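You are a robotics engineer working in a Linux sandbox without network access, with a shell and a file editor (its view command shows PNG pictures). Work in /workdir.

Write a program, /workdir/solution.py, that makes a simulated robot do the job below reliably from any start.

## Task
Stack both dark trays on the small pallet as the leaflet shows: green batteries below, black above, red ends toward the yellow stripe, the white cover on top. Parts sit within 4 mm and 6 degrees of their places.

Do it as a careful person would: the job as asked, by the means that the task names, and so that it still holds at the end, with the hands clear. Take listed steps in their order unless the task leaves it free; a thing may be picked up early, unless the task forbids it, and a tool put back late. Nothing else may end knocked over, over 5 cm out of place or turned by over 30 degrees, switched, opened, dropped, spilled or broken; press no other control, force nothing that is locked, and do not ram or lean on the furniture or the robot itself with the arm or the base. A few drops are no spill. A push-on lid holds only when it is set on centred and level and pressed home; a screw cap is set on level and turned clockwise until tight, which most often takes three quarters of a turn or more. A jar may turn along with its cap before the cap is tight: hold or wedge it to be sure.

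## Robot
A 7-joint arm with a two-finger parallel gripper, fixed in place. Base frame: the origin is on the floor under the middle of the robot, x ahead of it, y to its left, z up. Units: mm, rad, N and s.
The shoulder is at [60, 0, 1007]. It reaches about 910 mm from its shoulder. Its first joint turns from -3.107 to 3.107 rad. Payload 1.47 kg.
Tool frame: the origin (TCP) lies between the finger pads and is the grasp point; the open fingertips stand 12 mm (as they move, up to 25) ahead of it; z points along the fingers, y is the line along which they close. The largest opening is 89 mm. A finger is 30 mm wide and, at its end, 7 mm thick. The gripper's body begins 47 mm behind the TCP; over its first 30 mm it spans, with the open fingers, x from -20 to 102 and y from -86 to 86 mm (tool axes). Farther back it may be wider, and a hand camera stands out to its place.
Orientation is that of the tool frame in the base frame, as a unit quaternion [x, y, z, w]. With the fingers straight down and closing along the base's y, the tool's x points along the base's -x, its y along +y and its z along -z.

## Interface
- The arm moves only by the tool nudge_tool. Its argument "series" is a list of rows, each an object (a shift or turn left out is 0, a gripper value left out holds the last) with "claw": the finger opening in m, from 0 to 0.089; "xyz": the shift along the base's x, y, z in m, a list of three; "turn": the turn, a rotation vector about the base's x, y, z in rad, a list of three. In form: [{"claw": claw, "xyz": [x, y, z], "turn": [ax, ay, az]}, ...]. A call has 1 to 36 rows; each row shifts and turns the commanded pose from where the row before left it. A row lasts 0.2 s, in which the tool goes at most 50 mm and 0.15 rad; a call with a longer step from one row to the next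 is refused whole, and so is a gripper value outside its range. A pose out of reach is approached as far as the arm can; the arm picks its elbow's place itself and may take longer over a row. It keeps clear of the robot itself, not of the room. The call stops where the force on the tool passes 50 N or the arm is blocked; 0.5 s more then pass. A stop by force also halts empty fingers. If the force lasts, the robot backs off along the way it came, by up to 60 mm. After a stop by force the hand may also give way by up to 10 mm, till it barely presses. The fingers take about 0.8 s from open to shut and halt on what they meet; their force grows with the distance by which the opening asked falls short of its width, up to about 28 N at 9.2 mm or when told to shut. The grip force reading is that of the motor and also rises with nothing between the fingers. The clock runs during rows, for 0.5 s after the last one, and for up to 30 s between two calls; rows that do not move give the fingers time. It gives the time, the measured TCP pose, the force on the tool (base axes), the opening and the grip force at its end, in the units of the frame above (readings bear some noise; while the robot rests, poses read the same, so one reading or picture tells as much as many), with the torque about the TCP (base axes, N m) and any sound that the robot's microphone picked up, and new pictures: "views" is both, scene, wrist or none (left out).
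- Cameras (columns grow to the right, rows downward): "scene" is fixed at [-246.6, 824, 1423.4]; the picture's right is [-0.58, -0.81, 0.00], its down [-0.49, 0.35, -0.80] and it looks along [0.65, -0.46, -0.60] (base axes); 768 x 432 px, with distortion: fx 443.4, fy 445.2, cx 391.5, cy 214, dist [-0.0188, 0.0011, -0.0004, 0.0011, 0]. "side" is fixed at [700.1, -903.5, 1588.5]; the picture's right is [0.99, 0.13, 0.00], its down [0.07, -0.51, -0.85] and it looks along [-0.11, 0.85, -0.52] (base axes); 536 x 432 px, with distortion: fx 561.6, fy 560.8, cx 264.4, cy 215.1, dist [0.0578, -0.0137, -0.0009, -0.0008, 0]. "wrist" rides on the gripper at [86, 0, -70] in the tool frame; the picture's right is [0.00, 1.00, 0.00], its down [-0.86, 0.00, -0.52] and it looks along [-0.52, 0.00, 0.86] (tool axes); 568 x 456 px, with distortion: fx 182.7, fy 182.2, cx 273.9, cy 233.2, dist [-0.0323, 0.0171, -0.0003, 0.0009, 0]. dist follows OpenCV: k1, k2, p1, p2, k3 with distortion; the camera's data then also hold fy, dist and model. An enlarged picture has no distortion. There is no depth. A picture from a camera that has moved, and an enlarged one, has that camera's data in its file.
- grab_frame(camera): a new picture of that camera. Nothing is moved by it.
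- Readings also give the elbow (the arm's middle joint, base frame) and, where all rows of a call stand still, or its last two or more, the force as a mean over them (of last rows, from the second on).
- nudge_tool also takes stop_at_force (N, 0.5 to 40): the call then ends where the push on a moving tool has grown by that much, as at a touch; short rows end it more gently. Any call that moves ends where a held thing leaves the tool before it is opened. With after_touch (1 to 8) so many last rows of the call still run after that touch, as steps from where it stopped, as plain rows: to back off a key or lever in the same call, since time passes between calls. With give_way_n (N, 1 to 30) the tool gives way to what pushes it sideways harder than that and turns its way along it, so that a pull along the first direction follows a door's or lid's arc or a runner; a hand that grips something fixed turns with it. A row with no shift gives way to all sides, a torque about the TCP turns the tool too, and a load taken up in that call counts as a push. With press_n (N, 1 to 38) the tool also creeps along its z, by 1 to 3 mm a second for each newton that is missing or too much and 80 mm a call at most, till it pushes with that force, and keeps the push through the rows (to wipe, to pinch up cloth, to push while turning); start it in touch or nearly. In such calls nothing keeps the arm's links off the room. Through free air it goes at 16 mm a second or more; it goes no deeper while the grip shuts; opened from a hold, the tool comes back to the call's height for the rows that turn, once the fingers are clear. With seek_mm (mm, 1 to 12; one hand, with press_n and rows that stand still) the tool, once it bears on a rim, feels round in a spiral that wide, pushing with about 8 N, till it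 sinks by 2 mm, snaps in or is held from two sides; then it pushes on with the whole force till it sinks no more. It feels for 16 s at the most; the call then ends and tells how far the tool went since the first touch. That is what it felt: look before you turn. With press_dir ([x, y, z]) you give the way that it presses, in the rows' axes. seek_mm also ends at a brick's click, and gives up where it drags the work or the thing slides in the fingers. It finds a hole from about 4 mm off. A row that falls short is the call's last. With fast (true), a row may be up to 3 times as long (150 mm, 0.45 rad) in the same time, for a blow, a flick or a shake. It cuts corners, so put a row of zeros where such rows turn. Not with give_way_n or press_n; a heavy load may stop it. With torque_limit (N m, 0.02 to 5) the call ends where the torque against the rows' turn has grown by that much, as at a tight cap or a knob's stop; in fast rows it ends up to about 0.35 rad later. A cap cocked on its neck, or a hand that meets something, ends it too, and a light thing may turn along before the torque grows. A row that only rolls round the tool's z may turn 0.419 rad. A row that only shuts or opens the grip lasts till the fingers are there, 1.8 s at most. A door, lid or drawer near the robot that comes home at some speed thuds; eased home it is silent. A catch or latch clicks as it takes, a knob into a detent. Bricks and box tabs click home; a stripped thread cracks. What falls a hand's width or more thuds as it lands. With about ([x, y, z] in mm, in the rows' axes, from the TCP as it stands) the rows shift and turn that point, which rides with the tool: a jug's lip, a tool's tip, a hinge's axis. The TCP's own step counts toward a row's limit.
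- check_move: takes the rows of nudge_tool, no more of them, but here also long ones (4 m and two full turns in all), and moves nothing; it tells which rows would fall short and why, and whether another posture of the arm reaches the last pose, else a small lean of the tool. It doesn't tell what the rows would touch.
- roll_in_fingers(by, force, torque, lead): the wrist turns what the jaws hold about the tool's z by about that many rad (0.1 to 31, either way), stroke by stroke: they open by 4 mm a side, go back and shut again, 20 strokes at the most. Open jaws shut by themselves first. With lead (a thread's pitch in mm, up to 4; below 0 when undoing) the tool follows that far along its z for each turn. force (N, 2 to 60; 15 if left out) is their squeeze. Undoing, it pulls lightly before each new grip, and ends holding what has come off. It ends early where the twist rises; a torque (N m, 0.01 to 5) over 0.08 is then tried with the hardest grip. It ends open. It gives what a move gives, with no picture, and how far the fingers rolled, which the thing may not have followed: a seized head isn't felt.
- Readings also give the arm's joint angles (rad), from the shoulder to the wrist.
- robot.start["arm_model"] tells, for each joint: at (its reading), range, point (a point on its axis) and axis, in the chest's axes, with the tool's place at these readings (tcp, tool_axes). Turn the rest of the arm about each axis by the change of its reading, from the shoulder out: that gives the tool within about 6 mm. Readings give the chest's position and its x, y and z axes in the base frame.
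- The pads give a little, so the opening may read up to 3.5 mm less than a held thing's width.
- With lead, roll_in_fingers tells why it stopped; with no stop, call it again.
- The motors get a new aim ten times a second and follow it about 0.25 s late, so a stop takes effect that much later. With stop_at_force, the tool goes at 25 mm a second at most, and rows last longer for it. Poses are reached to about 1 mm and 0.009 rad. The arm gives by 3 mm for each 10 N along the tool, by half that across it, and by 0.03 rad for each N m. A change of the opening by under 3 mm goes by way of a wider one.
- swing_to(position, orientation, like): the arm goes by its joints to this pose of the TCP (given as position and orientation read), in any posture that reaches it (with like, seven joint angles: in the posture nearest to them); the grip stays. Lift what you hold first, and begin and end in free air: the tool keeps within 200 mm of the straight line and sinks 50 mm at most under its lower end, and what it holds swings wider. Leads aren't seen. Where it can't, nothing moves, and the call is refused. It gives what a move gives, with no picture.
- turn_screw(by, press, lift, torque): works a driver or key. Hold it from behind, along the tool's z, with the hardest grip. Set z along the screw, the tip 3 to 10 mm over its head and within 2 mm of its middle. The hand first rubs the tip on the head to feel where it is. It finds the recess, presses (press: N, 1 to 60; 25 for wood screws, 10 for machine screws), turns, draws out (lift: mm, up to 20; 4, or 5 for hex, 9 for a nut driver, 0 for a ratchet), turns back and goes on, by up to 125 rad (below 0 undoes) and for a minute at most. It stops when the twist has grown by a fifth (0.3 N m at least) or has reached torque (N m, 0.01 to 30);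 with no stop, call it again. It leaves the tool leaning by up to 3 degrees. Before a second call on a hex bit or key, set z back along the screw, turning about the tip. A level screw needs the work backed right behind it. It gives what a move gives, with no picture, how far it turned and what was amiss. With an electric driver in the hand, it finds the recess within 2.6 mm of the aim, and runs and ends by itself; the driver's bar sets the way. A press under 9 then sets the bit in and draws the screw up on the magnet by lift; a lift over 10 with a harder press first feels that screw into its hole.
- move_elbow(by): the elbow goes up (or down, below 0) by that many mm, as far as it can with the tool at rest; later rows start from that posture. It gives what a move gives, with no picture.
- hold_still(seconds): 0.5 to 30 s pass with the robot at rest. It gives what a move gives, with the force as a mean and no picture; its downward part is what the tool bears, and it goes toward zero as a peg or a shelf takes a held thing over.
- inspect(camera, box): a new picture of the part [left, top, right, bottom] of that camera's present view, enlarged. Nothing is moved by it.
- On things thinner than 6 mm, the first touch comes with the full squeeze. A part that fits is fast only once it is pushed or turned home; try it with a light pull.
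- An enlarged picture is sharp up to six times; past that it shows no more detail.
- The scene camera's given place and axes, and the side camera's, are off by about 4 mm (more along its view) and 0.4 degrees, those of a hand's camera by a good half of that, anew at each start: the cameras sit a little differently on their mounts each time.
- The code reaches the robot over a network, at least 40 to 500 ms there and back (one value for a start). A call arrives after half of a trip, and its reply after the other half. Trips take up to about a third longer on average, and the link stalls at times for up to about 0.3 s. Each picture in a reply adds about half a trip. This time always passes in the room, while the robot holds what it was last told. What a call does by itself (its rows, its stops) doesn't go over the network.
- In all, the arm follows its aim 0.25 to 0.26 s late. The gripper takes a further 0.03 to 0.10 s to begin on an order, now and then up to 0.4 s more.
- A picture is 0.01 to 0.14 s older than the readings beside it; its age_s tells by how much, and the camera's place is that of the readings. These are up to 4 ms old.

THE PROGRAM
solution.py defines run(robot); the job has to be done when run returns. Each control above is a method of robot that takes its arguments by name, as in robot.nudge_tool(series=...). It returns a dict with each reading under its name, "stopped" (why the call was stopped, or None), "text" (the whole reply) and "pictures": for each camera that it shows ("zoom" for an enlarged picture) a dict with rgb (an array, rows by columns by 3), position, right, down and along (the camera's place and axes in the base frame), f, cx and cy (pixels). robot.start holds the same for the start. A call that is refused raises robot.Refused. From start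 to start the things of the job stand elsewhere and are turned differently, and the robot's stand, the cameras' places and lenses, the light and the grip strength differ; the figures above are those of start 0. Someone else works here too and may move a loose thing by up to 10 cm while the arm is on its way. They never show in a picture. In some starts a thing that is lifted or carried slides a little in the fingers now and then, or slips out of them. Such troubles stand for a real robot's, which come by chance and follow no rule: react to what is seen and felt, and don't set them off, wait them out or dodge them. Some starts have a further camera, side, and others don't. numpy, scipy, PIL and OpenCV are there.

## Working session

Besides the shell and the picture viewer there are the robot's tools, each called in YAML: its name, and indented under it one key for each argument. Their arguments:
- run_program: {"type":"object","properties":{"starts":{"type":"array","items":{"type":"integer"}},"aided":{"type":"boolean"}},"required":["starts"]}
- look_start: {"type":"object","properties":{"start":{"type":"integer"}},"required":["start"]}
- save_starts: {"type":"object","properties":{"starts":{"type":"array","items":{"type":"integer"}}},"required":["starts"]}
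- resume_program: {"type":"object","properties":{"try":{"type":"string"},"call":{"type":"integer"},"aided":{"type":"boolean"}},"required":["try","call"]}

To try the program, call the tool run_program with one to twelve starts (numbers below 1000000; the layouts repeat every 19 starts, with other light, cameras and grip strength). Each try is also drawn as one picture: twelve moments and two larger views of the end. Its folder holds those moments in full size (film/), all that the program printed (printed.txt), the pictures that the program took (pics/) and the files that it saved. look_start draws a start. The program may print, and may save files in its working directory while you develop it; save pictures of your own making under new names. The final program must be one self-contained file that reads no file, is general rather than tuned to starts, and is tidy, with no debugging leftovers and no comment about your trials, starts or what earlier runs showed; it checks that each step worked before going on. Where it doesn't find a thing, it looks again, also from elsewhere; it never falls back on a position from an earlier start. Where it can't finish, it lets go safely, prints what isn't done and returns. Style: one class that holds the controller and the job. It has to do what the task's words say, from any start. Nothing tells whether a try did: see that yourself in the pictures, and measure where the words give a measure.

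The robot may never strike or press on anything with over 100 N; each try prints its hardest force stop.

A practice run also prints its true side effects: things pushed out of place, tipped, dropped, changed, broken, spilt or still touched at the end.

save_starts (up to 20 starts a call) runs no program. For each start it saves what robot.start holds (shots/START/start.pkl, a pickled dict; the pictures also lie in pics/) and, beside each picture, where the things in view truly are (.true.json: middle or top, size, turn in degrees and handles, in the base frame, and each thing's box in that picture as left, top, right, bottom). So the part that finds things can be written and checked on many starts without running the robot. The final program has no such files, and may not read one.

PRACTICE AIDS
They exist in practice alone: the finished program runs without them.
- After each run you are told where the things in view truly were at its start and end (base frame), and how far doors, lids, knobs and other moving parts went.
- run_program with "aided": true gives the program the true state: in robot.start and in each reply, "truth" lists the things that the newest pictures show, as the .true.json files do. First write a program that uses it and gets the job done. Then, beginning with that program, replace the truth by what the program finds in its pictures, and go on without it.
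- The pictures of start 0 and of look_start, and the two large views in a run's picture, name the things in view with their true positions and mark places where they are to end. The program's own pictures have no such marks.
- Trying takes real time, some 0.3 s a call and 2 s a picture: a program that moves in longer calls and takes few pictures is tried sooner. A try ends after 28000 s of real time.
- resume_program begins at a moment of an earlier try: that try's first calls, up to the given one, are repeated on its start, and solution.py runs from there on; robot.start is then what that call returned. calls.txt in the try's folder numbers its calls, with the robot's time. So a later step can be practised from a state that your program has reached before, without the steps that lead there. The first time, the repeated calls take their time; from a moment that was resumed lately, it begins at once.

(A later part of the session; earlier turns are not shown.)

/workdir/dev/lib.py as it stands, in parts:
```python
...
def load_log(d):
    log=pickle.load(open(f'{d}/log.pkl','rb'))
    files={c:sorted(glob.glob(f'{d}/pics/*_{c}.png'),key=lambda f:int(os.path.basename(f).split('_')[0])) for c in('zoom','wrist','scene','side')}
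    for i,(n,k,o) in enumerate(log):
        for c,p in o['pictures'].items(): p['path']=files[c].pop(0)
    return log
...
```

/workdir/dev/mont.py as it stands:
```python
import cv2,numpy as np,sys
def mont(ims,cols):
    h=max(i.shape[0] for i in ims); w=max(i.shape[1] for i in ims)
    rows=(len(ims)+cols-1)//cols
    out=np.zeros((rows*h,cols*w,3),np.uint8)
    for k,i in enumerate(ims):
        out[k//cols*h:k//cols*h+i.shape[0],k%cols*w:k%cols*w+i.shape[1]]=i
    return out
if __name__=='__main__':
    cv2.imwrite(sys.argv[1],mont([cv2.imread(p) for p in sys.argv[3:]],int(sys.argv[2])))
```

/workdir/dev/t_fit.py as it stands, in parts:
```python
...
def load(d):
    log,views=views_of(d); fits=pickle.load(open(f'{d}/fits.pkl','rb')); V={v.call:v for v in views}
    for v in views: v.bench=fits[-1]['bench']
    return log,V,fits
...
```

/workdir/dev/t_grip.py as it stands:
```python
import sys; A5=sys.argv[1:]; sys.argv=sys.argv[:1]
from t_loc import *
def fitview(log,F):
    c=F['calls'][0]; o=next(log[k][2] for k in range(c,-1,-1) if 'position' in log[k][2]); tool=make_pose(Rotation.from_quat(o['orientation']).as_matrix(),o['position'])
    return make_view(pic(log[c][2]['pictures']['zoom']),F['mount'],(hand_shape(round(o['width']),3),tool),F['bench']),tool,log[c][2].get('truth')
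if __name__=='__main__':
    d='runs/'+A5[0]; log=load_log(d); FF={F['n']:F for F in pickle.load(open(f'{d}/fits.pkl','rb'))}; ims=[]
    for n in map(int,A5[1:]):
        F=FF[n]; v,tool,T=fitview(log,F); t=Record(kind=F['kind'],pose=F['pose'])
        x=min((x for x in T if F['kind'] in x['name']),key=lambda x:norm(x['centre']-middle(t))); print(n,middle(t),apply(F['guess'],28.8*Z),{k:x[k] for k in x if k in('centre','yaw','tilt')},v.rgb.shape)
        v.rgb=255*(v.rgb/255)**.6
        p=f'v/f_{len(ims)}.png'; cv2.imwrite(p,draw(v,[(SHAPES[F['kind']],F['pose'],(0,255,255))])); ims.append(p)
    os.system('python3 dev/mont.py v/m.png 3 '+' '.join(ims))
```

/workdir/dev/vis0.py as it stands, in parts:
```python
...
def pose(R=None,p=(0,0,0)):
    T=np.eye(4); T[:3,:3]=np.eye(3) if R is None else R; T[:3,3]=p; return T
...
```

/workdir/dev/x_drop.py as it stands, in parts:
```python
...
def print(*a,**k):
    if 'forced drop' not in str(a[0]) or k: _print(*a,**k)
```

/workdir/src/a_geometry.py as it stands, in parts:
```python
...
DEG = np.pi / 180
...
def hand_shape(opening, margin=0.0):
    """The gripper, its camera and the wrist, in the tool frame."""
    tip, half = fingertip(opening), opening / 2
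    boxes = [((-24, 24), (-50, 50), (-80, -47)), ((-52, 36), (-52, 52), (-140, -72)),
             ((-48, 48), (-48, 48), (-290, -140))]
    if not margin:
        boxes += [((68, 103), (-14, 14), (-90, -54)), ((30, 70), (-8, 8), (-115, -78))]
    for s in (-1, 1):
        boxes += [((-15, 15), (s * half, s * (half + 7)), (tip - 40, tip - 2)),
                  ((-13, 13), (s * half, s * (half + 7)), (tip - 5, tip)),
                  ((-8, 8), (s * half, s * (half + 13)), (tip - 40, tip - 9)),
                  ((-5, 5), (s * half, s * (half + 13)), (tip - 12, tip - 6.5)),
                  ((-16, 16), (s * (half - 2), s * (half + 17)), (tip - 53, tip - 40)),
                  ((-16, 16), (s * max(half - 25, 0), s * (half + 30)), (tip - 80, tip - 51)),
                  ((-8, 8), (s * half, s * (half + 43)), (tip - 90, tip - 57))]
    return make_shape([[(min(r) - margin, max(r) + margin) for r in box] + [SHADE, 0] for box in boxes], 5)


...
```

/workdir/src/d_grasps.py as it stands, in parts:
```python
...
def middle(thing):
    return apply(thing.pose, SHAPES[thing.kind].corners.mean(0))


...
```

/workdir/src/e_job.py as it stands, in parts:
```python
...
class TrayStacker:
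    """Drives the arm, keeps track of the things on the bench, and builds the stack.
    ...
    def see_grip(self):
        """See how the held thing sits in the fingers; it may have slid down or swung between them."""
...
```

View /workdir/v/m.png

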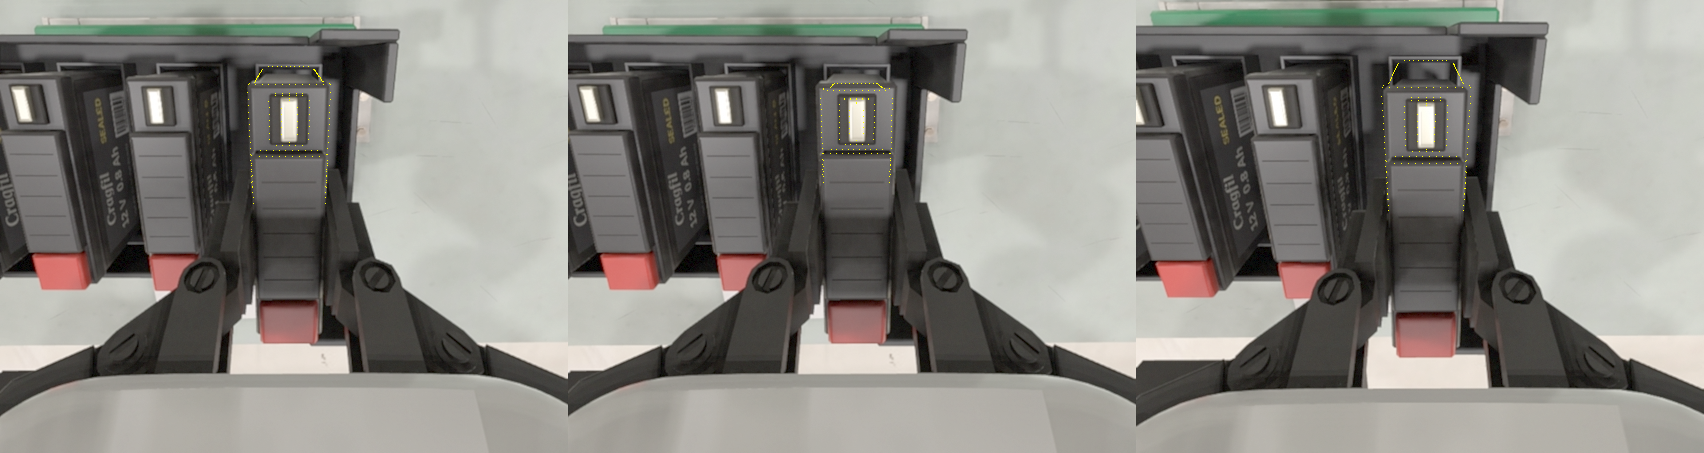

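```bash
cd /workdir; cat > dev/t_grip2.py <<'E'
import sys; A6=sys.argv[1:]; sys.argv=sys.argv[:1]
from t_grip import *
from multiprocessing import Pool
from itertools import groupby
J=TrayStacker(Record(start=pickle.load(open('shots/0/start.pkl','rb'))))
def go(d):
    log=load_log(d); out=[]
    for c,G in groupby(pickle.load(open(f'{d}/fits.pkl','rb')),key=lambda F:tuple(F['calls'])):
        G=list(G)
        if len(c)!=1 or len(G)!=5 or G[0]['kind'] not in A6[0]: continue
        F=max(G,key=lambda F:F['guess'][2,3]); v,tool,T=fitview(log,F)
        if F['guess'][2,2]<.9: continue
        t=Record(kind=F['kind'],pose=F['guess'],grip=inv(tool)@F['guess'],fixed=False); m0=middle(t)
        X_=[x for x in T or [] if F['kind'] in x['name'] and norm(x['centre']-m0)<22]
        if not X_: continue
        x=X_[0]; J.tool,J.held=tool,t; J.things=[Record(kind=k,pose=p,fixed=True) for k,p in F['others']]+[t]; J.look_at=lambda p: v
        try: J.see_grip()
        except RuntimeError: out.append((d[5:],F['n'],t.kind,99,99,99,0,0)); continue
        e=middle(t)-x['centre']; out.append((d[5:],F['n'],t.kind,norm(e[:2]),e[2],np.arccos(min(t.pose[2,2],1))/DEG-x.get('tilt',0),m0[2]-x['centre'][2],x.get('tilt',0)))
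    return out
if __name__=='__main__':
    with Pool(2) as p: O=sum(p.map(go,[d for a in A6[1:] for d in sorted(glob.glob(f'runs/{a}*'))],1),[])
    for o in O:
        if o[3]>2.3 or abs(o[4])>3 or abs(o[5])>2.5: print(*o[:3],np.array(o[3:]))
    for k in sorted({o[2] for o in O}):
        E=np.array([o[3:6] for o in O if o[2]==k and o[3]<99]); print(k,len(E),'rms',np.sqrt((E**2).mean(0)).round(2).tolist())
E
export OMP_NUM_THREADS=1; time python3 dev/t_grip2.py black,green 015 017; sed -i 's/(s \* max(half - 25, 0), s \* (half + 30))/(s * max(half - 25, 12), s * (half + 30))/' src/a_geometry.py; python3 dev/t_grip2.py black,green 015 017
```

```text
015_start22 111 green [ 2.8 -0.2  1.6 -0.9  0. ]
015_start22 531 green [ 2.5 -0.9  2.5  0.5  0. ]
015_start36 127 green [2.6 1.1 0.4 0.8 0. ]
017_start23 96 green [2.7 0.2 1.6 0.9 0. ]
017_start25 340 black [ 1.9 -1.2  3.5 -0.9  0. ]
017_start25 345 black [ 4.3 -1.5  0.6 -0.9  4. ]
017_start25 353 black [ 3.5 -6.7 -1.1  4.4  6. ]
black 81 rms [1.12, 1.12, 0.69]
green 98 rms [1.0, 0.77, 0.71]
015_start22 111 green [ 0.8 -2.3  3.9 -0.9  0. ]
015_start22 439 green [ 1.5 -3.9  4.1 -1.2  1. ]
015_start25 319 black [ 2.2 -0.6  2.8  0.3  1. ]
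015_start27 187 green [ 1.3 -2.3  4.2 -0.6  0. ]
015_start28 171 green [ 0.6 -3.7  6.8 -1.   0. ]
015_start36 127 green [ 2.6 -1.7  2.6  0.8  0. ]
017_start23 96 green [ 1.  -3.   5.5  0.9  0. ]
017_start25 340 black [ 2.1 -1.1  3.5 -0.9  0. ]
017_start28 64 green [ 0.7 -2.7  4.9 -1.2  0. ]
black 81 rms [0.98, 0.66, 0.78]
green 98 rms [0.87, 0.96, 1.38]
real	0m29.271s
user	0m53.044s
sys	0m1.258s
```

```bash
cd /workdir && ls && wc -l src/*.py && cat src/a_geometry.py
```

```text
build.sh
dev
pics
runs
shots
solution.py
src
src_c4
src_c5
start0
v
  228 src/a_geometry.py
  435 src/b_vision.py
  115 src/c_paths.py
  141 src/d_grasps.py
  642 src/e_job.py
 1561 total
"""Stack two trays of batteries and a cover on the pallet, in the leaflet's order.

Units are mm, rad and N. A pose is a 4 x 4 matrix in the robot's base frame. A thing's
own frame has its origin in the middle of its underside, x along its length and z up.
A battery's red end lies toward -x, the pallet's yellow stripe toward -y.
"""
from contextlib import suppress
from functools import lru_cache
from itertools import product
from types import SimpleNamespace as Record

import cv2
import numpy as np
from numpy.linalg import inv, norm
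from scipy.ndimage import maximum_filter
from scipy.spatial.transform import Rotation

X, Y, Z = np.eye(3)
DEG = np.pi / 180


# ---------------------------------------------------------------- poses

def turn(vector):
    return Rotation.from_rotvec(vector).as_matrix()


def turn_between(start, end):
    """The rotation vector (base axes) that takes one pose's axes to the other's."""
    return Rotation.from_matrix(end[:3, :3] @ start[:3, :3].T).as_rotvec()


def make_pose(axes=np.eye(3), place=(0, 0, 0)):
    pose = np.eye(4)
    pose[:3, :3], pose[:3, 3] = axes, place
    return pose


def level_pose(place, yaw=0.0):
    return make_pose(turn(yaw * Z), place)


def shifted(pose, shift):
    return make_pose(pose[:3, :3], pose[:3, 3] + shift)


def apply(pose, points):
    return np.asarray(points) @ pose[:3, :3].T + pose[:3, 3]


def heading(vector):
    return np.arctan2(vector[1], vector[0])


def toward(angle):
    return np.array([np.cos(angle), np.sin(angle), 0.0])


def wrap(angle):
    return (angle + np.pi) % (2 * np.pi) - np.pi


def unit(vectors):
    return vectors / (norm(vectors, axis=-1, keepdims=True) + 1e-12)


def dots(a, b):
    return (a * b).sum(-1)


def fingers_down(yaw):
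    """Tool axes with the fingers straight down and the camera's side toward yaw."""
    return turn(yaw * Z) @ np.diag([1.0, -1.0, -1.0])


# ---------------------------------------------------------------- shapes

BENCH, DARK, RIM, SHADE = (150, 150, 135), (52, 50, 49), (66, 64, 63), (33, 33, 33)
GREEN, LABEL, DECK, YELLOW = (60, 150, 62), (38, 80, 42), (45, 125, 70), (200, 170, 45)
WHITE, PAPER, METAL = (190, 178, 170), (200, 190, 170), (205, 195, 170)
RED, BARCODE = (195, 60, 52), (170, 170, 165)

DECK_HEIGHT = 40.0      # the pallet's deck over the bench
TRAY_PITCH = 73.0       # from one tray's underside to the next one's
POCKET_FLOOR = 11.8
POCKETS = (-75, -25, 25, 75)
LEAFLET_LEAN = 27 * DEG


def make_shape(parts, step=3.0):
    """A shape of boxes (x range, y range, z range, colour, bevel), with points along their edges."""
    low = np.array([[min(r) for r in part[:3]] for part in parts], float)
    high = np.array([[max(r) for r in part[:3]] for part in parts], float)
    rows = []
    for lo, hi, part in zip(low, high, parts):
        for along, s, t in product(range(3), (-1, 1), (-1, 1)):
            count = int((hi[along] - lo[along] - 2 * part[4] - 1) / step)
            first, second = s * np.eye(3)[(along + 1) % 3], t * np.eye(3)[(along + 2) % 3]
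            centre = (lo + hi) / 2 + (first + second) * (hi - lo) / 2
            rows += [np.r_[centre + (k - (count - 1) / 2) * step * np.eye(3)[along], first, second, part[4]]
                     for k in range(count)]
    rows = np.array(rows)
    corners = np.array(list(product(*zip(low.min(0), high.max(0)))))
    return Record(low=low, high=high, colour=np.array([part[3] for part in parts], float), corners=corners,
                  points=rows[:, :3], first=rows[:, 3:6], second=rows[:, 6:9], bevel=rows[:, 9])


def tray_parts():
    floor = 11
    parts = [((-90, 90), (-45, 45), (0, 7), DARK, 0), ((-110, 110), (-65, 65), (7, floor), DARK, .7)]
    for s in (-1, 1):
        parts += [((-110, 110), (s * 61.1, s * 65), (floor, 39), DARK, .7),
                  ((s * 106.2, s * 110), (-65, 65), (floor, 33), DARK, .7)]
        for t in (-1, 1):
            parts += [((s * 84.3, s * 110), (t * 61.1, t * 65), (floor, 80), DARK, .7),
                      ((s * 106.2, s * 110), (t * 41.2, t * 65), (floor, 80), DARK, .7)]
        for x in POCKETS:
            parts += [((x + s * 15.1, x + s * 16.8), (-52.2, 52.2), (floor, 25.2), RIM, 0),
                      ((x - 16.8, x + 16.8), (s * 50.4, s * 52.2), (floor, 25.2), RIM, 0)]
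    return parts


def pallet_parts():
    deck = DECK_HEIGHT - 1.8        # its rounded edges show a little below its top
    parts = [((-129.9, 129.9), (-79.8, 79.8), (deck - 14, deck), DECK, 2),
             ((-98.6, 98.6), (-79.9, -70.5), (deck - 12, deck + .5), YELLOW, 0)]
    for s, t in product((-1, 1), repeat=2):
        parts += [((s * 85.5, s * 110.1), (t * 60.9, t * 65.2), (deck, deck + 8), DECK, .8),
                  ((s * 105.7, s * 110.1), (t * 41, t * 65.2), (deck, deck + 8), DECK, .8)]
    return parts


def battery_parts(colour, label):
    return [((-47.1, 47.1), (-11.6, 11.6), (0, 45), colour, 1),
            ((-40, 40), (-11.7, 11.7), (1.5, 38.2), label, 0),
            ((14.3, 37.1), (-11.8, 0), (6, 19.6), BARCODE, 0),
            ((-37.1, -14.3), (0, 11.8), (6, 19.6), BARCODE, 0),
            ((-48, 48), (-12.4, 12.4), (45, 52.4), colour, .8),
            ((-27.2, 27.2), (-11.6, 11.6), (52.4, 57.5), colour, 1),
            ((-46.7, -28.2), (-10.4, 10.4), (52.4, 57.6), RED, 1),
            ((29, 45), (-6, 6), (52.4, 54.5), SHADE, .5),
            ((31, 44), (-2.4, 2.4), (54.5, 56.8), METAL, .3)]


SHAPES = {
    'tray': make_shape(tray_parts(), 4),
    'pallet': make_shape(pallet_parts()),
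    'green': make_shape(battery_parts(GREEN, LABEL), 2),
    'black': make_shape(battery_parts(DARK, DARK), 2),
    'cover': make_shape([((-90, 90), (-45, 45), (0, 8.7), WHITE, 0),
                         ((-109.7, 109.7), (-64.8, 64.8), (8.7, 11.2), WHITE, .7),
                         ((-45.3, 45.3), (-8.2, 8.2), (11.2, 37.5), WHITE, 2.5)]),
    'leaflet': make_shape([((-210, 210), (0, 60), (z, z + 33), PAPER, 0) for z in range(0, 297, 33)] +
                          [((-210, 210), (60, 170), (30, 225), PAPER, 0)], 8),
}


def fingertip(opening):
    """How far the fingertips stand ahead of the TCP; the fingers swing on links."""
    return np.sqrt(53.2 ** 2 - (opening / 2 - 10) ** 2) - 28.2


@lru_cache(maxsize=None)
def hand_shape(opening, margin=0.0):
    """The gripper, its camera and the wrist, in the tool frame."""
    tip, half = fingertip(opening), opening / 2
    boxes = [((-24, 24), (-50, 50), (-80, -47)), ((-52, 36), (-52, 52), (-140, -72)),
             ((-48, 48), (-48, 48), (-290, -140))]
    if not margin:
        boxes += [((68, 103), (-14, 14), (-90, -54)), ((30, 70), (-8, 8), (-115, -78))]
    for s in (-1, 1):
        boxes += [((-15, 15), (s * half, s * (half + 7)), (tip - 40, tip - 2)),
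                  ((-13, 13), (s * half, s * (half + 7)), (tip - 5, tip)),
                  ((-8, 8), (s * half, s * (half + 13)), (tip - 40, tip - 9)),
                  ((-5, 5), (s * half, s * (half + 13)), (tip - 12, tip - 6.5)),
                  ((-16, 16), (s * (half - 2), s * (half + 17)), (tip - 53, tip - 40)),
                  ((-16, 16), (s * max(half - 25, 12), s * (half + 30)), (tip - 80, tip - 51)),
                  ((-8, 8), (s * half, s * (half + 43)), (tip - 90, tip - 57))]
    return make_shape([[(min(r) - margin, max(r) + margin) for r in box] + [SHADE, 0] for box in boxes], 5)


def entries(low, high, origins, rays):
    """How far rays go into boxes: per axis, and in all (inf where they miss). Rays and origins are columns."""
    scale = 1 / np.where(abs(rays) < 1e-9, 1e-9, rays).astype(np.float32)[:, None]
    a, b = ((side.T[..., None].astype(np.float32) - origins[:, None].astype(np.float32)) * scale
            for side in (low, high))
    near = np.minimum(a, b)
    enter = near.max(0)
    enter[(enter > np.maximum(a, b).min(0)) | (enter < 0)] = np.inf
    return near, enter


def cast(shape, pose, origin, rays):
    """How far each ray goes to the shape, and the shaded colour of the face that it meets."""
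    rays = rays @ pose[:3, :3]
    near, enter = entries(shape.low, shape.high, apply(inv(pose), origin)[:, None], np.ascontiguousarray(rays.T))
    each, part = np.arange(len(rays)), enter.argmin(0)
    axis = near[:, part, each].argmax(0)
    upward = -np.sign(rays[each, axis]) * pose[2, axis]
    return enter[part, each], shape.colour[part] * (.5 + .5 * np.maximum(upward, -.3))[:, None]


def cast_all(bodies, origin, rays):
    """The same for a list of (shape, pose); a ray that meets none of them shows the bench."""
    depth, colour = np.full(len(rays), np.inf), np.tile(np.array(BENCH, float), (len(rays), 1))
    for shape, pose in bodies:
        reach, shade = cast(shape, pose, origin, rays)
        nearer = reach < depth
        depth[nearer], colour[nearer] = reach[nearer], shade[nearer]
    return depth, colour


def gap(shape, pose, other, other_pose, limit=30.0):
    """The distance between two shapes, up to the limit; 0 where they overlap."""
    least = limit
    for a, b, between in ((shape, other, inv(other_pose) @ pose), (other, shape, inv(pose) @ other_pose)):
        corners = apply(between, a.corners)
        if (corners.min(0) > b.corners[-1] + least).any() or (corners.max(0) < b.corners[0] - least).any():
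            return least
        points = apply(between, a.points)
        points = points[((points > b.corners[0] - least) & (points < b.corners[-1] + least)).all(1)]
        if len(points):
            squares = sum(np.maximum(np.maximum(b.low[:, k] - points[:, k, None],
                                                points[:, k, None] - b.high[:, k]), 0) ** 2 for k in range(3))
            least = min(least, np.sqrt(squares.min()))
    return least
```

```bash
cd /workdir && cat src/e_job.py | head -420
```

```text
# ---------------------------------------------------------------- the controller and the job

COUNTS = {'tray': 2, 'cover': 1, 'green': 4, 'black': 4}
SUPPORT = {'tray': .38, 'cover': .45, 'green': .5, 'black': .5}     # the share of a thing's edges that must show


def slack(shift, lift, tilt, spin):
    """How far a thing at rest may be from its supposed pose (mm and degrees)."""
    return np.array([shift, shift, lift, tilt * DEG, tilt * DEG, spin * DEG])


def rocked(thing):
    """Guesses (pose, leeway, doubt) for a thing whose top is about right, but which may lean sideways beneath it."""
    top = make_pose(place=SHAPES[thing.kind].corners[-1, 2] * Z)
    return [(thing.pose @ top @ make_pose(turn(lean * DEG * X)) @ inv(top), slack(4, 3, 5, 3), .06 + abs(lean) / 500)
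            for lean in (0, 9, -9, 18, -18, 27, -27)]


def without(things, others):
    return [thing for thing in things if not any(thing is other for other in others)]


def first_of(plans):
    return next(filter(None, plans), None)


class TrayStacker:
    """Drives the arm, keeps track of the things on the bench, and builds the stack.

    A step that does not work raises RuntimeError; place() then looks again and tries anew.
    """

    def __init__(self, robot):
        self.robot = robot
        self.note(robot.start)
        self.lens = make_view(robot.start['pictures']['wrist'])
        self.camera = inv(self.tool) @ self.lens.pose
        self.mount = np.eye(4)
        self.bench_colour, self.bench_height = BENCH, 740.0
        self.things, self.pallet, self.held = [], None, None
        self.tried_grasps, self.strokes = [], 0
        self.undone = ['the lower tray', 'the green batteries', 'the upper tray', 'the black batteries', 'the cover']

    # ------------------------------------------------------------ moving

    def note(self, reply):
        self.reply = reply
        self.tool = make_pose(Rotation.from_quat(reply['orientation']).as_matrix(), reply['position'])

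    def grips(self, grasp):
        return max(grasp.width - 4.5, grasp.width / 2) < self.reply['width'] < grasp.width + 3

    def follow(self, poses, **options):
        """Take the tool through the poses. With stop_at_force, tell whether it ended at a touch."""
        poses = [self.tool] + poses
        rows = [{'xyz': ((b[:3, 3] - a[:3, 3]) / 1000).tolist(), 'turn': turn_between(a, b).tolist()}
                for a, b in zip(poses, poses[1:])]
        for start in range(0, len(rows), 36):
            self.note(self.robot.nudge_tool(series=rows[start:start + 36], **options))
            if self.held and not self.grips(self.held.grasp):
                raise RuntimeError('it slipped out of the fingers')
            if self.reply['stopped']:
                if 'stop_at_force' in options:
                    return True
                raise RuntimeError(self.reply['stopped'])
        if norm(self.tool[:3, 3] - poses[-1][:3, 3]) > 15 or norm(turn_between(self.tool, poses[-1])) > 4 * DEG:
            raise RuntimeError('the arm fell short')
        return False

    def move(self, goal, step, **options):
        poses = [within_reach(pose, 6) for pose in straight(self.tool, goal, step, .06)]
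        return self.follow(poses + poses[-1:], **options)

    def creep(self, goal, step=5.0):
        """Move gently and tell whether something stopped the tool; one touch alone may be a jolt of the arm."""
        return self.move(goal, step, stop_at_force=6) and self.move(goal, 2, stop_at_force=6)

    def settle(self, goal):
        """Bring the tool to a near goal as exactly as the arm allows; tells whether something is in the way."""
        for _ in range(4):
            if self.creep(goal):
                return True
            if norm(self.tool[:3, 3] - goal[:3, 3]) < .8 and norm(turn_between(self.tool, goal)) < .5 * DEG:
                break
        return False

    def set_opening(self, opening):
        self.note(self.robot.nudge_tool(series=[{'claw': opening / 1000}]))

    def travel(self, goal):
        """Go to the goal, or as near above it as clears all known things and any battery standing anywhere."""
        start = to_polar(self.tool, -self.reply['joint angles'][6])
        change = to_polar(goal, start[3] / 15) - start
        step = 22 if self.held else 32
        length = np.hypot(change[0], change[1] * max(start[0], start[0] + change[0]))
        shares = np.linspace(0, 1, int(max(length / step, norm([change[1] + change[3], *change[4:]]) / .09)) + 2)
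        knots = start + np.outer(shares, change)
        heights = height_map(without(self.things, [self.held]), self.bench_height)
        hand = hand_shape(round(self.reply['width'])).points
        if self.held:
            knots = self.carrying_way(knots, hand, heights)
        else:
            knots = arch(knots, hand, heights, self.bench_height + 66)
        rise, poses = curved([start, knots[0]], step), curved(knots, 1.3 * step)
        poses = rise + rise[-1:] + poses + [within_reach(from_polar(*knots[-1]))] * 2
        self.follow(poses)

    def carrying_way(self, knots, hand, heights):
        """Bend and raise a line of knots: beside things rather than over them, and away from the bench's edge."""
        load, ways = apply(self.held.grip, SHAPES[self.held.kind].points), []
        for bulge in (0, 40, -40, 80, -80):
            way = knots.copy()
            way[:, 0] += bulge * np.sin(np.linspace(0, np.pi, len(way)))
            way[1:-1, 2] = min(way[[0, -1], 2])
            way = arch(way, np.vstack([hand, load]), heights, self.bench_height + 58)
            tools = [from_polar(*knot) for knot in way]
            beneath = np.mean([heights[map_cells(apply(tool, load))].max() for tool in tools])
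            depth = apply(inv(self.pallet.pose), [tool[:3, 3] for tool in tools])[:, 1]
            astray = abs(bulge) / 10 + np.maximum(way[:, 0] - 700, 0).mean() + min(depth[[0, -1]]) - depth.min()
            ways.append((way[:, 2].mean() + beneath + astray, way))
        return min(ways, key=lambda way: way[0])[1]

    def take_posture(self, angle):
        """Swing to a raised pose with the elbow upright and the wrist unwound."""
        pose = from_polar(450, angle, self.bench_height + 340, 0)
        self.note(self.robot.swing_to(position=pose[:3, 3].tolist(), like=[float(angle), 0, 0, 1.9, 0, 1.25, 0],
                                      orientation=Rotation.from_matrix(pose[:3, :3]).as_quat().tolist()))

    def straighten(self):
        """Lift the hand clear of everything and take that posture anew."""
        angle = azimuth(self.tool[:3, 3])
        with suppress(RuntimeError):        # a wound-up arm may not get all the way
            self.move(shifted(self.tool, max(self.bench_height + 290 - self.tool[2, 3], 0) * Z), 25)
            self.travel(from_polar(450, angle, self.bench_height + 340, *to_polar(self.tool)[3:]))
        if self.tool[2, 3] < self.bench_height + 230:
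            raise RuntimeError('the hand does not come up')
        self.take_posture(angle)

    def keep_posture(self):
        """The elbow and the wrist drift round as the arm works."""
        joints = self.reply['joint angles']
        if abs(joints[2]) > 1 or abs(joints[4]) > 1.6 or joints[5] < 0:
            self.straighten()

    # ------------------------------------------------------------ seeing

    def wrist_view(self, picture):
        return make_view(picture, self.mount, (hand_shape(round(self.reply['width']), 3), self.tool), self.bench_colour)

    def look(self):
        return self.wrist_view(self.robot.grab_frame(camera='wrist')['pictures']['wrist'])

    def look_at(self, points):
        """An enlarged view that takes the points in."""
        self.lens.pose = self.tool @ self.camera @ self.mount
        pixels = project(self.lens, points)
        low = pixels.min(0).clip(0, self.lens.size - 60)
        high = pixels.max(0).clip(low + 60, self.lens.size)
        reply = self.robot.inspect(camera='wrist', box=np.r_[low, high].astype(int).tolist())
        return self.wrist_view(reply['pictures']['zoom'])

    def views_round(self, points, distance):
        """Enlarged views of the points from five sides."""
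        centre, views = points.mean(0), []
        for twist, lean, aside in ((90, 0, 50), (0, 0, 120), (0, 30, 0), (0, 0, -120), (-90, 0, -50)):
            axes = fingers_down(azimuth(centre) + twist * DEG) @ turn(lean * DEG * Y)
            self.travel(looking_at(centre - aside * axes[:, 1], axes, distance))
            views.append(self.look_at(points))
        return views

    def overview(self, twist=-90):
        """Wide views along the whole bench."""
        views = []
        for angle in azimuth(middle(self.pallet)) + np.array([36, 14, -8, -30]) * DEG * np.sign(twist):
            self.travel(from_polar(HANDY_RADIUS, angle, self.bench_height + 340, twist * DEG))
            views.append(self.look())
        return views

    def bodies(self, thing=None):
        """The shapes and poses of the known things, or of this thing's neighbours."""
        return [(SHAPES[other.kind], other.pose) for other in self.things
                if not thing or other is not thing and other.kind != 'leaflet' and apart(other, thing) < 260]

    def measure(self, thing, views, leeway, pivot=None):
        """Fit a thing's pose to the views; returns the share of its edges that were found."""
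        pivot = make_pose(place=middle(thing)) if pivot is None else pivot
        thing.pose, support = fit_pose(views, SHAPES[thing.kind], thing.pose, leeway, self.bodies(thing), pivot)
        return support

    def measure_from(self, guesses, thing, views, pivot=None):
        """The same from several guesses (pose, leeway, doubt), keeping the best."""
        fits = []
        for thing.pose, leeway, doubt in guesses:
            fits.append((self.measure(thing, views, leeway, pivot) - doubt, thing.pose))
        support, thing.pose = max(fits, key=lambda fit: fit[0])
        return support

    # ------------------------------------------------------------ knowing where things are

    def pallet_views(self):
        """Views that may show the pallet: the fixed cameras' first, then the hand's from all round."""
        yield from (make_view(picture) for name, picture in self.robot.start['pictures'].items() if name != 'wrist')
        self.take_posture(azimuth(self.tool[:3, 3]))
        for angle in (0, 35, 70, -35, -70):
            self.travel(from_polar(480, angle * DEG, self.bench_height + 340, 0, 0, 15 * DEG))
            yield self.look()

    def find_pallet(self):
        for view in self.pallet_views():
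            for _, pose in match_pattern(view, PATTERNS['pallet'], np.r_[SHOULDER[:2], self.bench_height], 850, .75, 1):
                pallet = Record(kind='pallet', pose=pose, fixed=True)
                self.take_posture(azimuth(pose[:3, 3]))
                self.travel(looking_at(middle(pallet), fingers_down(azimuth(pose[:3, 3])), 290))
                if self.measure(pallet, [self.look_at(outline(pallet, 50))], slack(30, 10, 0, 4)) > .6:
                    self.pallet = pallet
                    self.things.append(pallet)
                    return
        raise RuntimeError('the pallet is nowhere to be seen')

    def find_leaflet(self):
        """The leaflet stands tall behind the pallet, so the paths must know of it."""
        behind, radius = apply(self.pallet.pose, 180 * Y), radius_of(middle(self.pallet)) - 40
        for turned in (0, 12, -12):
            self.travel(from_polar(radius, azimuth(behind) + turned * DEG, self.bench_height + 340, 0, 0, 35 * DEG))
            for _, pose in match_pattern(self.look(), PATTERNS['leaflet'], behind, 240, 1.0, 3):
                self.things = [thing for thing in self.things if thing.kind != 'leaflet']
                self.things.append(Record(kind='leaflet', pose=pose, fixed=True))
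                return

    def calibrate(self):
        """View the pallet from several sides to learn its pose, the bench's level and how the camera sits."""
        views = self.views_round(outline(self.pallet, 35), 245)
        self.pallet.pose, self.mount = fit_mount(views, SHAPES['pallet'], self.pallet.pose)
        self.bench_height = self.pallet.pose[2, 3]
        self.bench_colour = bench_colour(views, self.pallet.pose)

    def loose(self, kind=None):
        return [thing for thing in self.things if not thing.fixed and kind in (None, thing.kind)]

    def missing(self):
        return [kind for kind, count in COUNTS.items() if sum(thing.kind == kind for thing in self.things) < count]

    def forget(self, thing):
        self.things = without(self.things, [thing])

    def stands(self, thing):
        """Whether a thing stands upright on the bench."""
        return thing.pose[2, 2] > np.cos(3 * DEG) and abs(thing.pose[2, 3] - self.bench_height) < 3.5

    def hidden(self, view, place):
        """Whether the pallet, the stack or a fallen thing is between the camera and a place."""
        eye = view.pose[:3, 3]
        bodies = [(SHAPES[thing.kind], thing.pose) for thing in self.things if thing.fixed or not self.stands(thing)]
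        return cast_all(bodies, eye, unit(place - eye)[None])[0] < norm(place - eye)

    def detect(self, view, centre, radius):
        """Sightings of the things that stand on the bench round centre."""
        sightings = []
        for kind in COUNTS:
            for score, pose in match_pattern(view, PATTERNS[kind], np.r_[centre[:2], self.bench_height], radius, .7):
                thing = Record(kind=kind, pose=pose, fixed=False)
                if not self.hidden(view, middle(thing)):
                    thing.pose, support = fit_pose([view], SHAPES[kind], pose, slack(8, .5, 0, 5))
                    thing.quality = score + support
                    if support > .35 and thing.quality > 1.22:
                        sightings.append(thing)
        return sightings

    def learn(self, sightings):
        """Each sighting is a known thing in its old place, a missing one, or one that has been moved."""
        unseen = [thing for thing in self.loose() if self.stands(thing)]
        seen = [thing for thing in self.things if thing.fixed or not self.stands(thing)]
        known = [any(same_place(thing, sighting) for thing in unseen) for sighting in sightings]
        for _, sighting in sorted(zip(known, sightings), key=lambda pair: (-pair[0], -pair[1].quality)):
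            if any(same_place(thing, sighting) for thing in seen):
                continue
            nearest = min((thing for thing in unseen if thing.kind == sighting.kind),
                          key=lambda thing: apart(thing, sighting), default=None)
            if sighting.kind in self.missing() and not (nearest and same_place(nearest, sighting)):
                self.things.append(sighting)
            elif nearest and apart(nearest, sighting) < 140:
                nearest.pose = sighting.pose
                unseen = without(unseen, [nearest])
            seen.append(sighting)

    def survey(self, twist):
        self.learn([sighting for view in self.overview(twist) for sighting in self.detect(view, view.pose[:3, 3], 450)])

    def locate(self, views, centre):
        """The missing thing that best explains what is new in the views, if there is one."""
        found = []
        for kind in self.missing():
            for score, pose in likely_poses(views, self.bodies(), kind, centre):
                thing = Record(kind=kind, pose=pose, fixed=False)
                if score > .08:
                    for size in (7, 4, 2):
                        support = self.measure(thing, views, slack(size, size, 2 * size, 1.5 * size))
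                    if support > SUPPORT[kind] and not any(same_place(other, thing) for other in self.things):
                        found.append((score + support, thing))
        if not found:
            return None
        thing = max(found, key=lambda pair: pair[0])[1]
        self.measure_from(rocked(thing), thing, views)
        return thing

    def search(self, place):
        """Look at a place from all sides: measure what is there anew, and find missing things however they lie."""
        centre = np.r_[place[:2], self.bench_height]
        near = [thing for thing in self.things if thing.kind != 'leaflet' and norm((middle(thing) - place)[:2]) < 160]
        top = max([60] + [outline(thing, 0)[:, 2].max() - centre[2] + 30 for thing in near])
        self.keep_posture()
        views = self.views_round(np.array([centre + 160 * toward(angle * DEG) + height * Z for angle, height
                                           in product(range(0, 360, 45), (0, top))]), SEARCH_DISTANCE)
        for thing in near:
            guesses = [(thing.pose, slack(4, .5, 0, 3), 0)] + rocked(thing)
            if not thing.fixed and self.measure_from(guesses, thing, views) < SUPPORT[thing.kind]:
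                self.forget(thing)
        while self.missing():
            thing = self.locate(views, centre)
            if not thing:
                break
            self.things.append(thing)

    def search_from(self, place, most):
        """Search the bench, spot by spot outward from a place, till nothing is missing."""
        spots = apply(self.pallet.pose, [(x, y, 0) for x, y in product(range(-480, 481, 240), (-200, 0))])
        for spot in sorted(spots, key=lambda spot: norm(spot[:2] - place[:2]))[:most]:
            if self.missing():
                self.search(spot)

    # ------------------------------------------------------------ choosing what to do

    def hand_room(self, thing, pose, grasp):
        """The least gap round the hand as it comes down to a grasp on a thing at this pose."""
        hand, tool = hand_shape(round(grasp.opening)), within_reach(pose @ grasp.pose)
        room = min(8, apply(tool, hand_shape(round(grasp.width)).points)[:, 2].min() - self.bench_height)
        for rise in (0, 20, 45, 80):
            if room > 1:
                room = clearance(hand, within_reach(shifted(tool, rise * way_out(tool))), self.things, thing, room)
        return room if room <= 1 or gap(hand, grasp.pose, SHAPES[thing.kind], np.eye(4), 2) > .5 else 0.0

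    def grasp_options(self, thing):
        """The grasps that the arm can reach on a thing; the things nearest to the pallet are the cheapest."""
        for grasp in GRASPS[thing.kind]:
            exact = thing.pose @ grasp.pose
            if thing.pose[2, :3] @ grasp.up > .5 and -exact[2, 2] > STEEPEST:
                tool = within_reach(exact)
                askew = norm(turn_between(exact, tool))
                if askew <= grasp.give and can_hold(tool):
                    cost = grasp.cost + 20 * askew + strain(tool) + apart(thing, self.pallet) / 200
                    cost += sum(grasp is other for other in self.tried_grasps)
                    yield Record(thing=thing, grasp=grasp, tool=tool, cost=cost)

    def plan(self, things, goals):
        """The best way to bring one of the things to one of the goals, or None."""
        best, options = None, [option for thing in things for option in self.grasp_options(thing)]
        for option in sorted(options, key=lambda option: option.cost):
            if best and option.cost >= best.cost:
                break
            thing, grasp = option.thing, option.grasp
            ends = [(strain(goal @ grasp.pose), goal) for goal in goals if can_hold(goal @ grasp.pose)]
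            room = self.hand_room(thing, thing.pose, grasp) if ends else 0
            for cost, goal in sorted(ends, key=lambda end: end[0])[:12 if room > 1 else 0]:
                if (can_carry(option.tool, goal @ grasp.pose) and self.hand_room(thing, goal, grasp) > 1 and
                        clearance(SHAPES[thing.kind], goal, self.loose(), thing, 3) > 2):
                    option.cost, option.goal, option.goals = option.cost + cost + (8 - room) / 2, goal, goals
                    best = option if not best or option.cost < best.cost else best
                    break
        return best

    def plan_stroke(self, thing, top, shift):
        """A way to press the shut fingertips on a point of a thing and draw them along, or None."""
        far = max(top, top + shift, key=radius_of)
        across = wrap(2 * (heading(shift) - azimuth(top)) + np.pi) / 2
        for twist in across + np.array([0, 45, -45, 90, -90]) * DEG:
            tool = touching(top, within_reach(make_pose(fingers_down(azimuth(top) + twist), far))[:3, :3])
            if (gap(hand_shape(0), shifted(tool, 15 * Z), SHAPES[thing.kind], thing.pose, 3) > 2 and
                    all(clearance(hand_shape(0), shifted(tool, share * shift), self.things, thing, 3) > 2
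                        for share in np.linspace(0, 1, 7))):
                return Record(thing=thing, grasp=None, tool=tool, shift=shift)
        return None

    def plan_drag(self, thing, views):
        """A way to slide a thing that lies flat to a bare place nearby, within easy reach or well toward it."""
        top = middle(thing) + extent(thing, Z) * Z
        for place in bare_places(views, np.r_[top[:2], self.bench_height], 130, 35, 12):
            shift = np.r_[(place - top)[:2], 0]
            way = [shifted(thing.pose, share * shift) for share in np.linspace(1 / 6, 1, 6)]
            if (radius_of(place) < max(radius_of(top) - 40, 700) and
                    extent(thing, unit(shift)) > .7 * extent(thing, Z) and
                    all(clearance(SHAPES[thing.kind], pose, self.things, thing, 1) > .5 for pose in way)):
                plan = self.plan_stroke(thing, top, shift)
                if plan:
                    return plan
        return None

    def plan_tipping(self, thing):
        """A way to draw the top of a leaning thing toward its foot, so that it comes to stand or to lie flat."""
        if abs(thing.pose[2, :3]).max() > np.cos(6 * DEG):
            return None
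        points = apply(thing.pose, SHAPES[thing.kind].points)
        top, foot = farthest(points, Z), farthest(points, -Z)
        axis = min(thing.pose[:3, :3].T, key=lambda axis: abs(axis[2]))
        way = unit(np.cross(axis, Z))
        return self.plan_stroke(thing, top, 30 * np.sign(way @ (foot - top)) * way)

    def plan_aside(self, things, views):
        """A way to put one of the things on a bare place: upright, else on its end or its side, else by dragging."""
        for faces, thing in product(([Z], [X, -X], [Y, -Y]), things):
            room = norm(SHAPES[thing.kind].corners[-1, :2]) + 30
            plan = self.plan([thing], [pose for place in bare_places(views, self.pallet.pose[:3, 3], 600, room, 4)
                                       for up in faces for pose in resting_poses(thing.kind, place, up)])
            if plan:
                return plan
        return first_of(self.plan_drag(thing, views) for thing in things)

    def plan_freeing(self, things, views):
        """For things that cannot be gripped: tip one, or, where that has not helped, take a neighbour away."""
        tipping = first_of(self.plan_tipping(thing) for thing in things)
        if tipping and self.strokes < 2:
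```

```bash
cd /workdir && sed -n 420,642p src/e_job.py
```

```text
        if tipping and self.strokes < 2:
            return tipping
        self.strokes = 0
        neighbours = [other for other in without(self.loose(), things)
                      if clearance(SHAPES[other.kind], other.pose, things, None, 60) < 60]
        neighbours.sort(key=lambda other: min(apart(other, thing) for thing in things))
        return self.plan_aside(neighbours, views) or tipping

    def plan_any(self, things, kind, slots):
        """A move that brings one of the things on. What cannot go straight into a slot goes aside."""
        plan = first_of(self.plan([thing for thing in things if thing.kind == kind], goals) for goals in slots)
        if plan:
            return plan
        views = self.overview()
        return self.plan_aside(things, views) or self.plan_freeing(things, views)

    def next_move(self, kind, slots, seated):
        """Fallen things go first, then those of this kind that stand on the bench."""
        fallen = [thing for thing in without(self.loose(), seated) if not self.stands(thing)]
        standing = [thing for thing in self.loose(kind) if self.stands(thing)]
        return first_of(self.plan_any(things, kind, slots) for things in (fallen, standing) if things)

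    # ------------------------------------------------------------ handling

    def approach(self, plan):
        """Look at the planned thing from above and bring the fingers over it; returns the plan as it then stands."""
        thing = plan.thing
        if self.stands(thing):
            leaflets = [other for other in self.things if other.kind == 'leaflet']
            if clearance(hand_shape(WIDE_OPEN), plan.tool, leaflets, None, 90) < 90:
                self.find_leaflet()
            self.travel(viewpoint(thing, plan.tool))
            self.learn(self.detect(self.look(), middle(thing), 200))
            plan = self.plan([thing], plan.goals)
            if not plan:
                raise RuntimeError('there is no longer room to grip it')
        above = shifted(plan.tool, 50 * way_out(plan.tool))
        self.travel(above)
        self.set_opening(plan.grasp.opening)
        if self.creep(above):
            raise RuntimeError('something is in the way')
        return plan

    def pick(self, plan):
        thing, grasp, supposed = plan.thing, plan.grasp, middle(plan.thing)
        support = self.measure(thing, [self.look_at(outline(thing, 10))], slack(5, .5, 0, 3))
        if support < SUPPORT[thing.kind] or norm(middle(thing) - supposed) > 9:
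            raise RuntimeError('it is no longer where it was seen')
        tool = within_reach(thing.pose @ grasp.pose)
        self.settle(shifted(tool, 36 * way_out(tool)))
        if self.creep(tool, 3) and norm(self.tool[:3, 3] - tool[:3, 3]) > 4:
            raise RuntimeError('the fingers landed on something')
        self.set_opening(0)
        if not self.grips(grasp):
            raise RuntimeError('the fingers did not close on it')
        thing.grasp, thing.grip, thing.taken_at = grasp, inv(grasp.pose), self.tool
        self.held = thing
        self.move(shifted(self.tool, 20 * Z), 7)

    def see_grip(self):
        """See how the held thing sits in the fingers; it may have slid down or swung between them."""
        thing, closing, down = self.held, self.tool[:3, 1], -way_out(self.tool)
        thing.pose = self.tool @ thing.grip
        pivot = make_pose(np.c_[np.cross(closing, down), closing, down], apply(self.tool, 15 * Z))
        guesses = [(shifted(thing.pose, 6 * down), np.r_[12, 1.5, 12, 2 * DEG, 15 * DEG, DEG], .06)]
        guesses += [(shifted(thing.pose, slid * down), np.r_[2, 1.5, 4, 2 * DEG, 5 * DEG, DEG], .02 * (slid > 0))
                    for slid in (0, 6, 12, 18)]
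        if self.measure_from(guesses, thing, [self.look_at(outline(thing, 20))], pivot) < SUPPORT[thing.kind]:
            raise RuntimeError('it sits in the fingers in no known way')
        thing.grip = inv(self.tool) @ thing.pose

    def set_down(self, goal):
        """Lower the held thing into its place; where it lands on a rim, lift it and aim again."""
        thing, entry = self.held, ENTRY[self.held.kind]
        self.travel(goal @ inv(thing.grip))
        self.creep(shifted(goal @ inv(thing.grip), (entry + 12) * Z))
        for aside in (0 * X, 0 * X, 1.5 * Y, -1.5 * Y, 1.5 * X, -1.5 * X):
            self.see_grip()
            tool = goal @ level_pose(aside) @ inv(thing.grip)
            self.settle(shifted(tool, (entry + 5) * Z))
            self.creep(shifted(tool, -8 * Z), 2)
            height = self.tool[2, 3] - tool[2, 3]
            if height < entry / 2 - 1:
                self.settle(shifted(tool, (height + 1.5) * Z))
                return self.let_go()
            self.move(shifted(self.tool, 12 * Z), 4)
        raise RuntimeError('it does not go into its place')

    def stroke(self, plan):
        """Press the shut fingertips on a thing, draw them along, and look where that has left it."""
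        self.strokes += 1
        self.travel(shifted(plan.tool, 50 * Z))
        self.set_opening(0)
        self.creep(shifted(plan.tool, 12 * Z))
        if not self.creep(shifted(plan.tool, -25 * Z), 2) or self.tool[2, 3] > plan.tool[2, 3] + 18:
            raise RuntimeError('the fingertips did not find its top')
        poses = [self.tool] * 4 + straight(self.tool, shifted(self.tool, plan.shift), 4)
        self.follow(poses, press_n=10, press_dir=[0, 0, -1])
        plan.thing.pose = shifted(plan.thing.pose, plan.shift)
        self.move(shifted(self.tool, 30 * Z), 7)
        self.recover(plan.thing)

    def let_go(self):
        """Open the fingers a little and draw them out."""
        thing, self.held = self.held, None
        if thing:
            thing.pose = self.tool @ thing.grip
        self.set_opening(min(self.reply['width'] + 8, WIDE_OPEN))
        self.move(shifted(self.tool, 50 * way_out(self.tool)), 9)

    def put_back(self):
        """Empty the hand, returning what it still holds to where it came from."""
        if self.held and self.grips(self.held.grasp):
            self.travel(shifted(self.held.taken_at, 90 * Z))
            self.creep(shifted(self.held.taken_at, -10 * Z), 3)
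        self.let_go()

    def check(self, thing, goal):
        """Measure from two sides where a thing that was just put down has come to rest."""
        views, tool = [], self.tool
        for aside in (-65, 65):
            self.travel(viewpoint(thing, tool, aside))
            if not views:
                self.set_opening(WIDE_OPEN)
            views.append(self.look_at(outline(thing, 10)))
        guesses = [(thing.pose, slack(4, 4, 3, 3), .02), (goal, slack(3, 1.5, .5, 2), 0)]
        if self.measure_from(guesses, thing, views) < SUPPORT[thing.kind]:
            raise RuntimeError('it is not where it was put')

    def recover(self, thing):
        """After a step that failed: free the hand, straighten the arm and look for the thing again."""
        self.put_back()
        self.forget(thing)
        self.straighten()
        self.set_opening(WIDE_OPEN)
        self.find_leaflet()
        self.search(middle(thing))
        self.search_from(middle(thing), 3)

    # ------------------------------------------------------------ the job

    def carry_out(self, plan):
        if not plan.grasp:
            return self.stroke(plan)
        plan = self.approach(plan)
        self.tried_grasps.append(plan.grasp)
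        self.pick(plan)
        self.set_down(plan.goal)
        self.check(plan.thing, plan.goal)

    def place(self, kind, slots, count):
        """Work till so many things of this kind are seen to sit in slots, and return them."""
        lost, twists = None, [90, -90]
        self.tried_grasps, self.strokes = [], 0
        for attempt in range(24):
            try:
                if lost:
                    self.recover(lost)
                    lost = None
                limit = 3 if attempt < 3 else 4
                seated = [thing for thing in self.loose(kind) if any(is_at(thing, goals, limit) for goals in slots)]
                if len(seated) >= count:
                    return seated
                free = [goals for goals in slots if not any(is_at(thing, goals, limit) for thing in seated)]
                self.keep_posture()
                plan = self.next_move(kind, free, seated)
                if plan:
                    lost = plan.thing
                    self.carry_out(plan)
                    lost = None
                elif twists:
                    self.survey(twists.pop(0))
                    self.search_from(middle(self.pallet), 10)
                else:
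                    break
            except (RuntimeError, self.robot.Refused) as setback:
                print(f'Setback with {self.undone[0]}: {setback}')
        raise RuntimeError(f'{self.undone[0]} could not be found or put in place')

    def fill(self, kind, slots):
        """Fill the slots, each a list of goals; what then sits in them is not touched again."""
        for count in range(1, len(slots) + 1):
            seated = self.place(kind, slots, count)
        for thing in seated:
            thing.fixed = True
        self.undone.pop(0)
        return seated

    def stack(self):
        self.find_pallet()
        self.calibrate()
        self.find_leaflet()
        self.survey(-90)
        if self.missing():
            self.survey(90)
        seat = nominal = shifted(self.pallet.pose, DECK_HEIGHT * Z)
        for colour in ('green', 'black'):
            tray = self.fill('tray', [both_ways(seat)])[0]
            yaw = heading(nominal[:3, 0])
            yaw += wrap(2 * (heading(tray.pose[:3, 0]) - yaw)) / 2
            seat = level_pose(np.r_[tray.pose[:2, 3], nominal[2, 3]], yaw)
            self.fill(colour, [[seat @ level_pose((x, 0, POCKET_FLOOR), np.pi / 2)] for x in POCKETS])
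            nominal = shifted(nominal, TRAY_PITCH * Z)
            seat = shifted(nominal, np.r_[seat[:2, 3] - nominal[:2, 3], 0] / 2)
        self.fill('cover', [both_ways(seat)])

    def withdraw(self):
        """Leave the hand empty and well above everything."""
        if self.held:
            self.put_back()
        self.move(shifted(self.tool, max(self.bench_height + 330 - self.tool[2, 3], 0) * Z), 25)

    def work(self):
        for step in (self.stack, self.withdraw):
            try:
                step()
            except (RuntimeError, self.robot.Refused) as failure:
                print(f'Stopped: {failure}.')
        print('Not done: ' + ', '.join(self.undone) + '.' if self.undone else 'The stack is complete.')


def run(robot):
    TrayStacker(robot).work()
```

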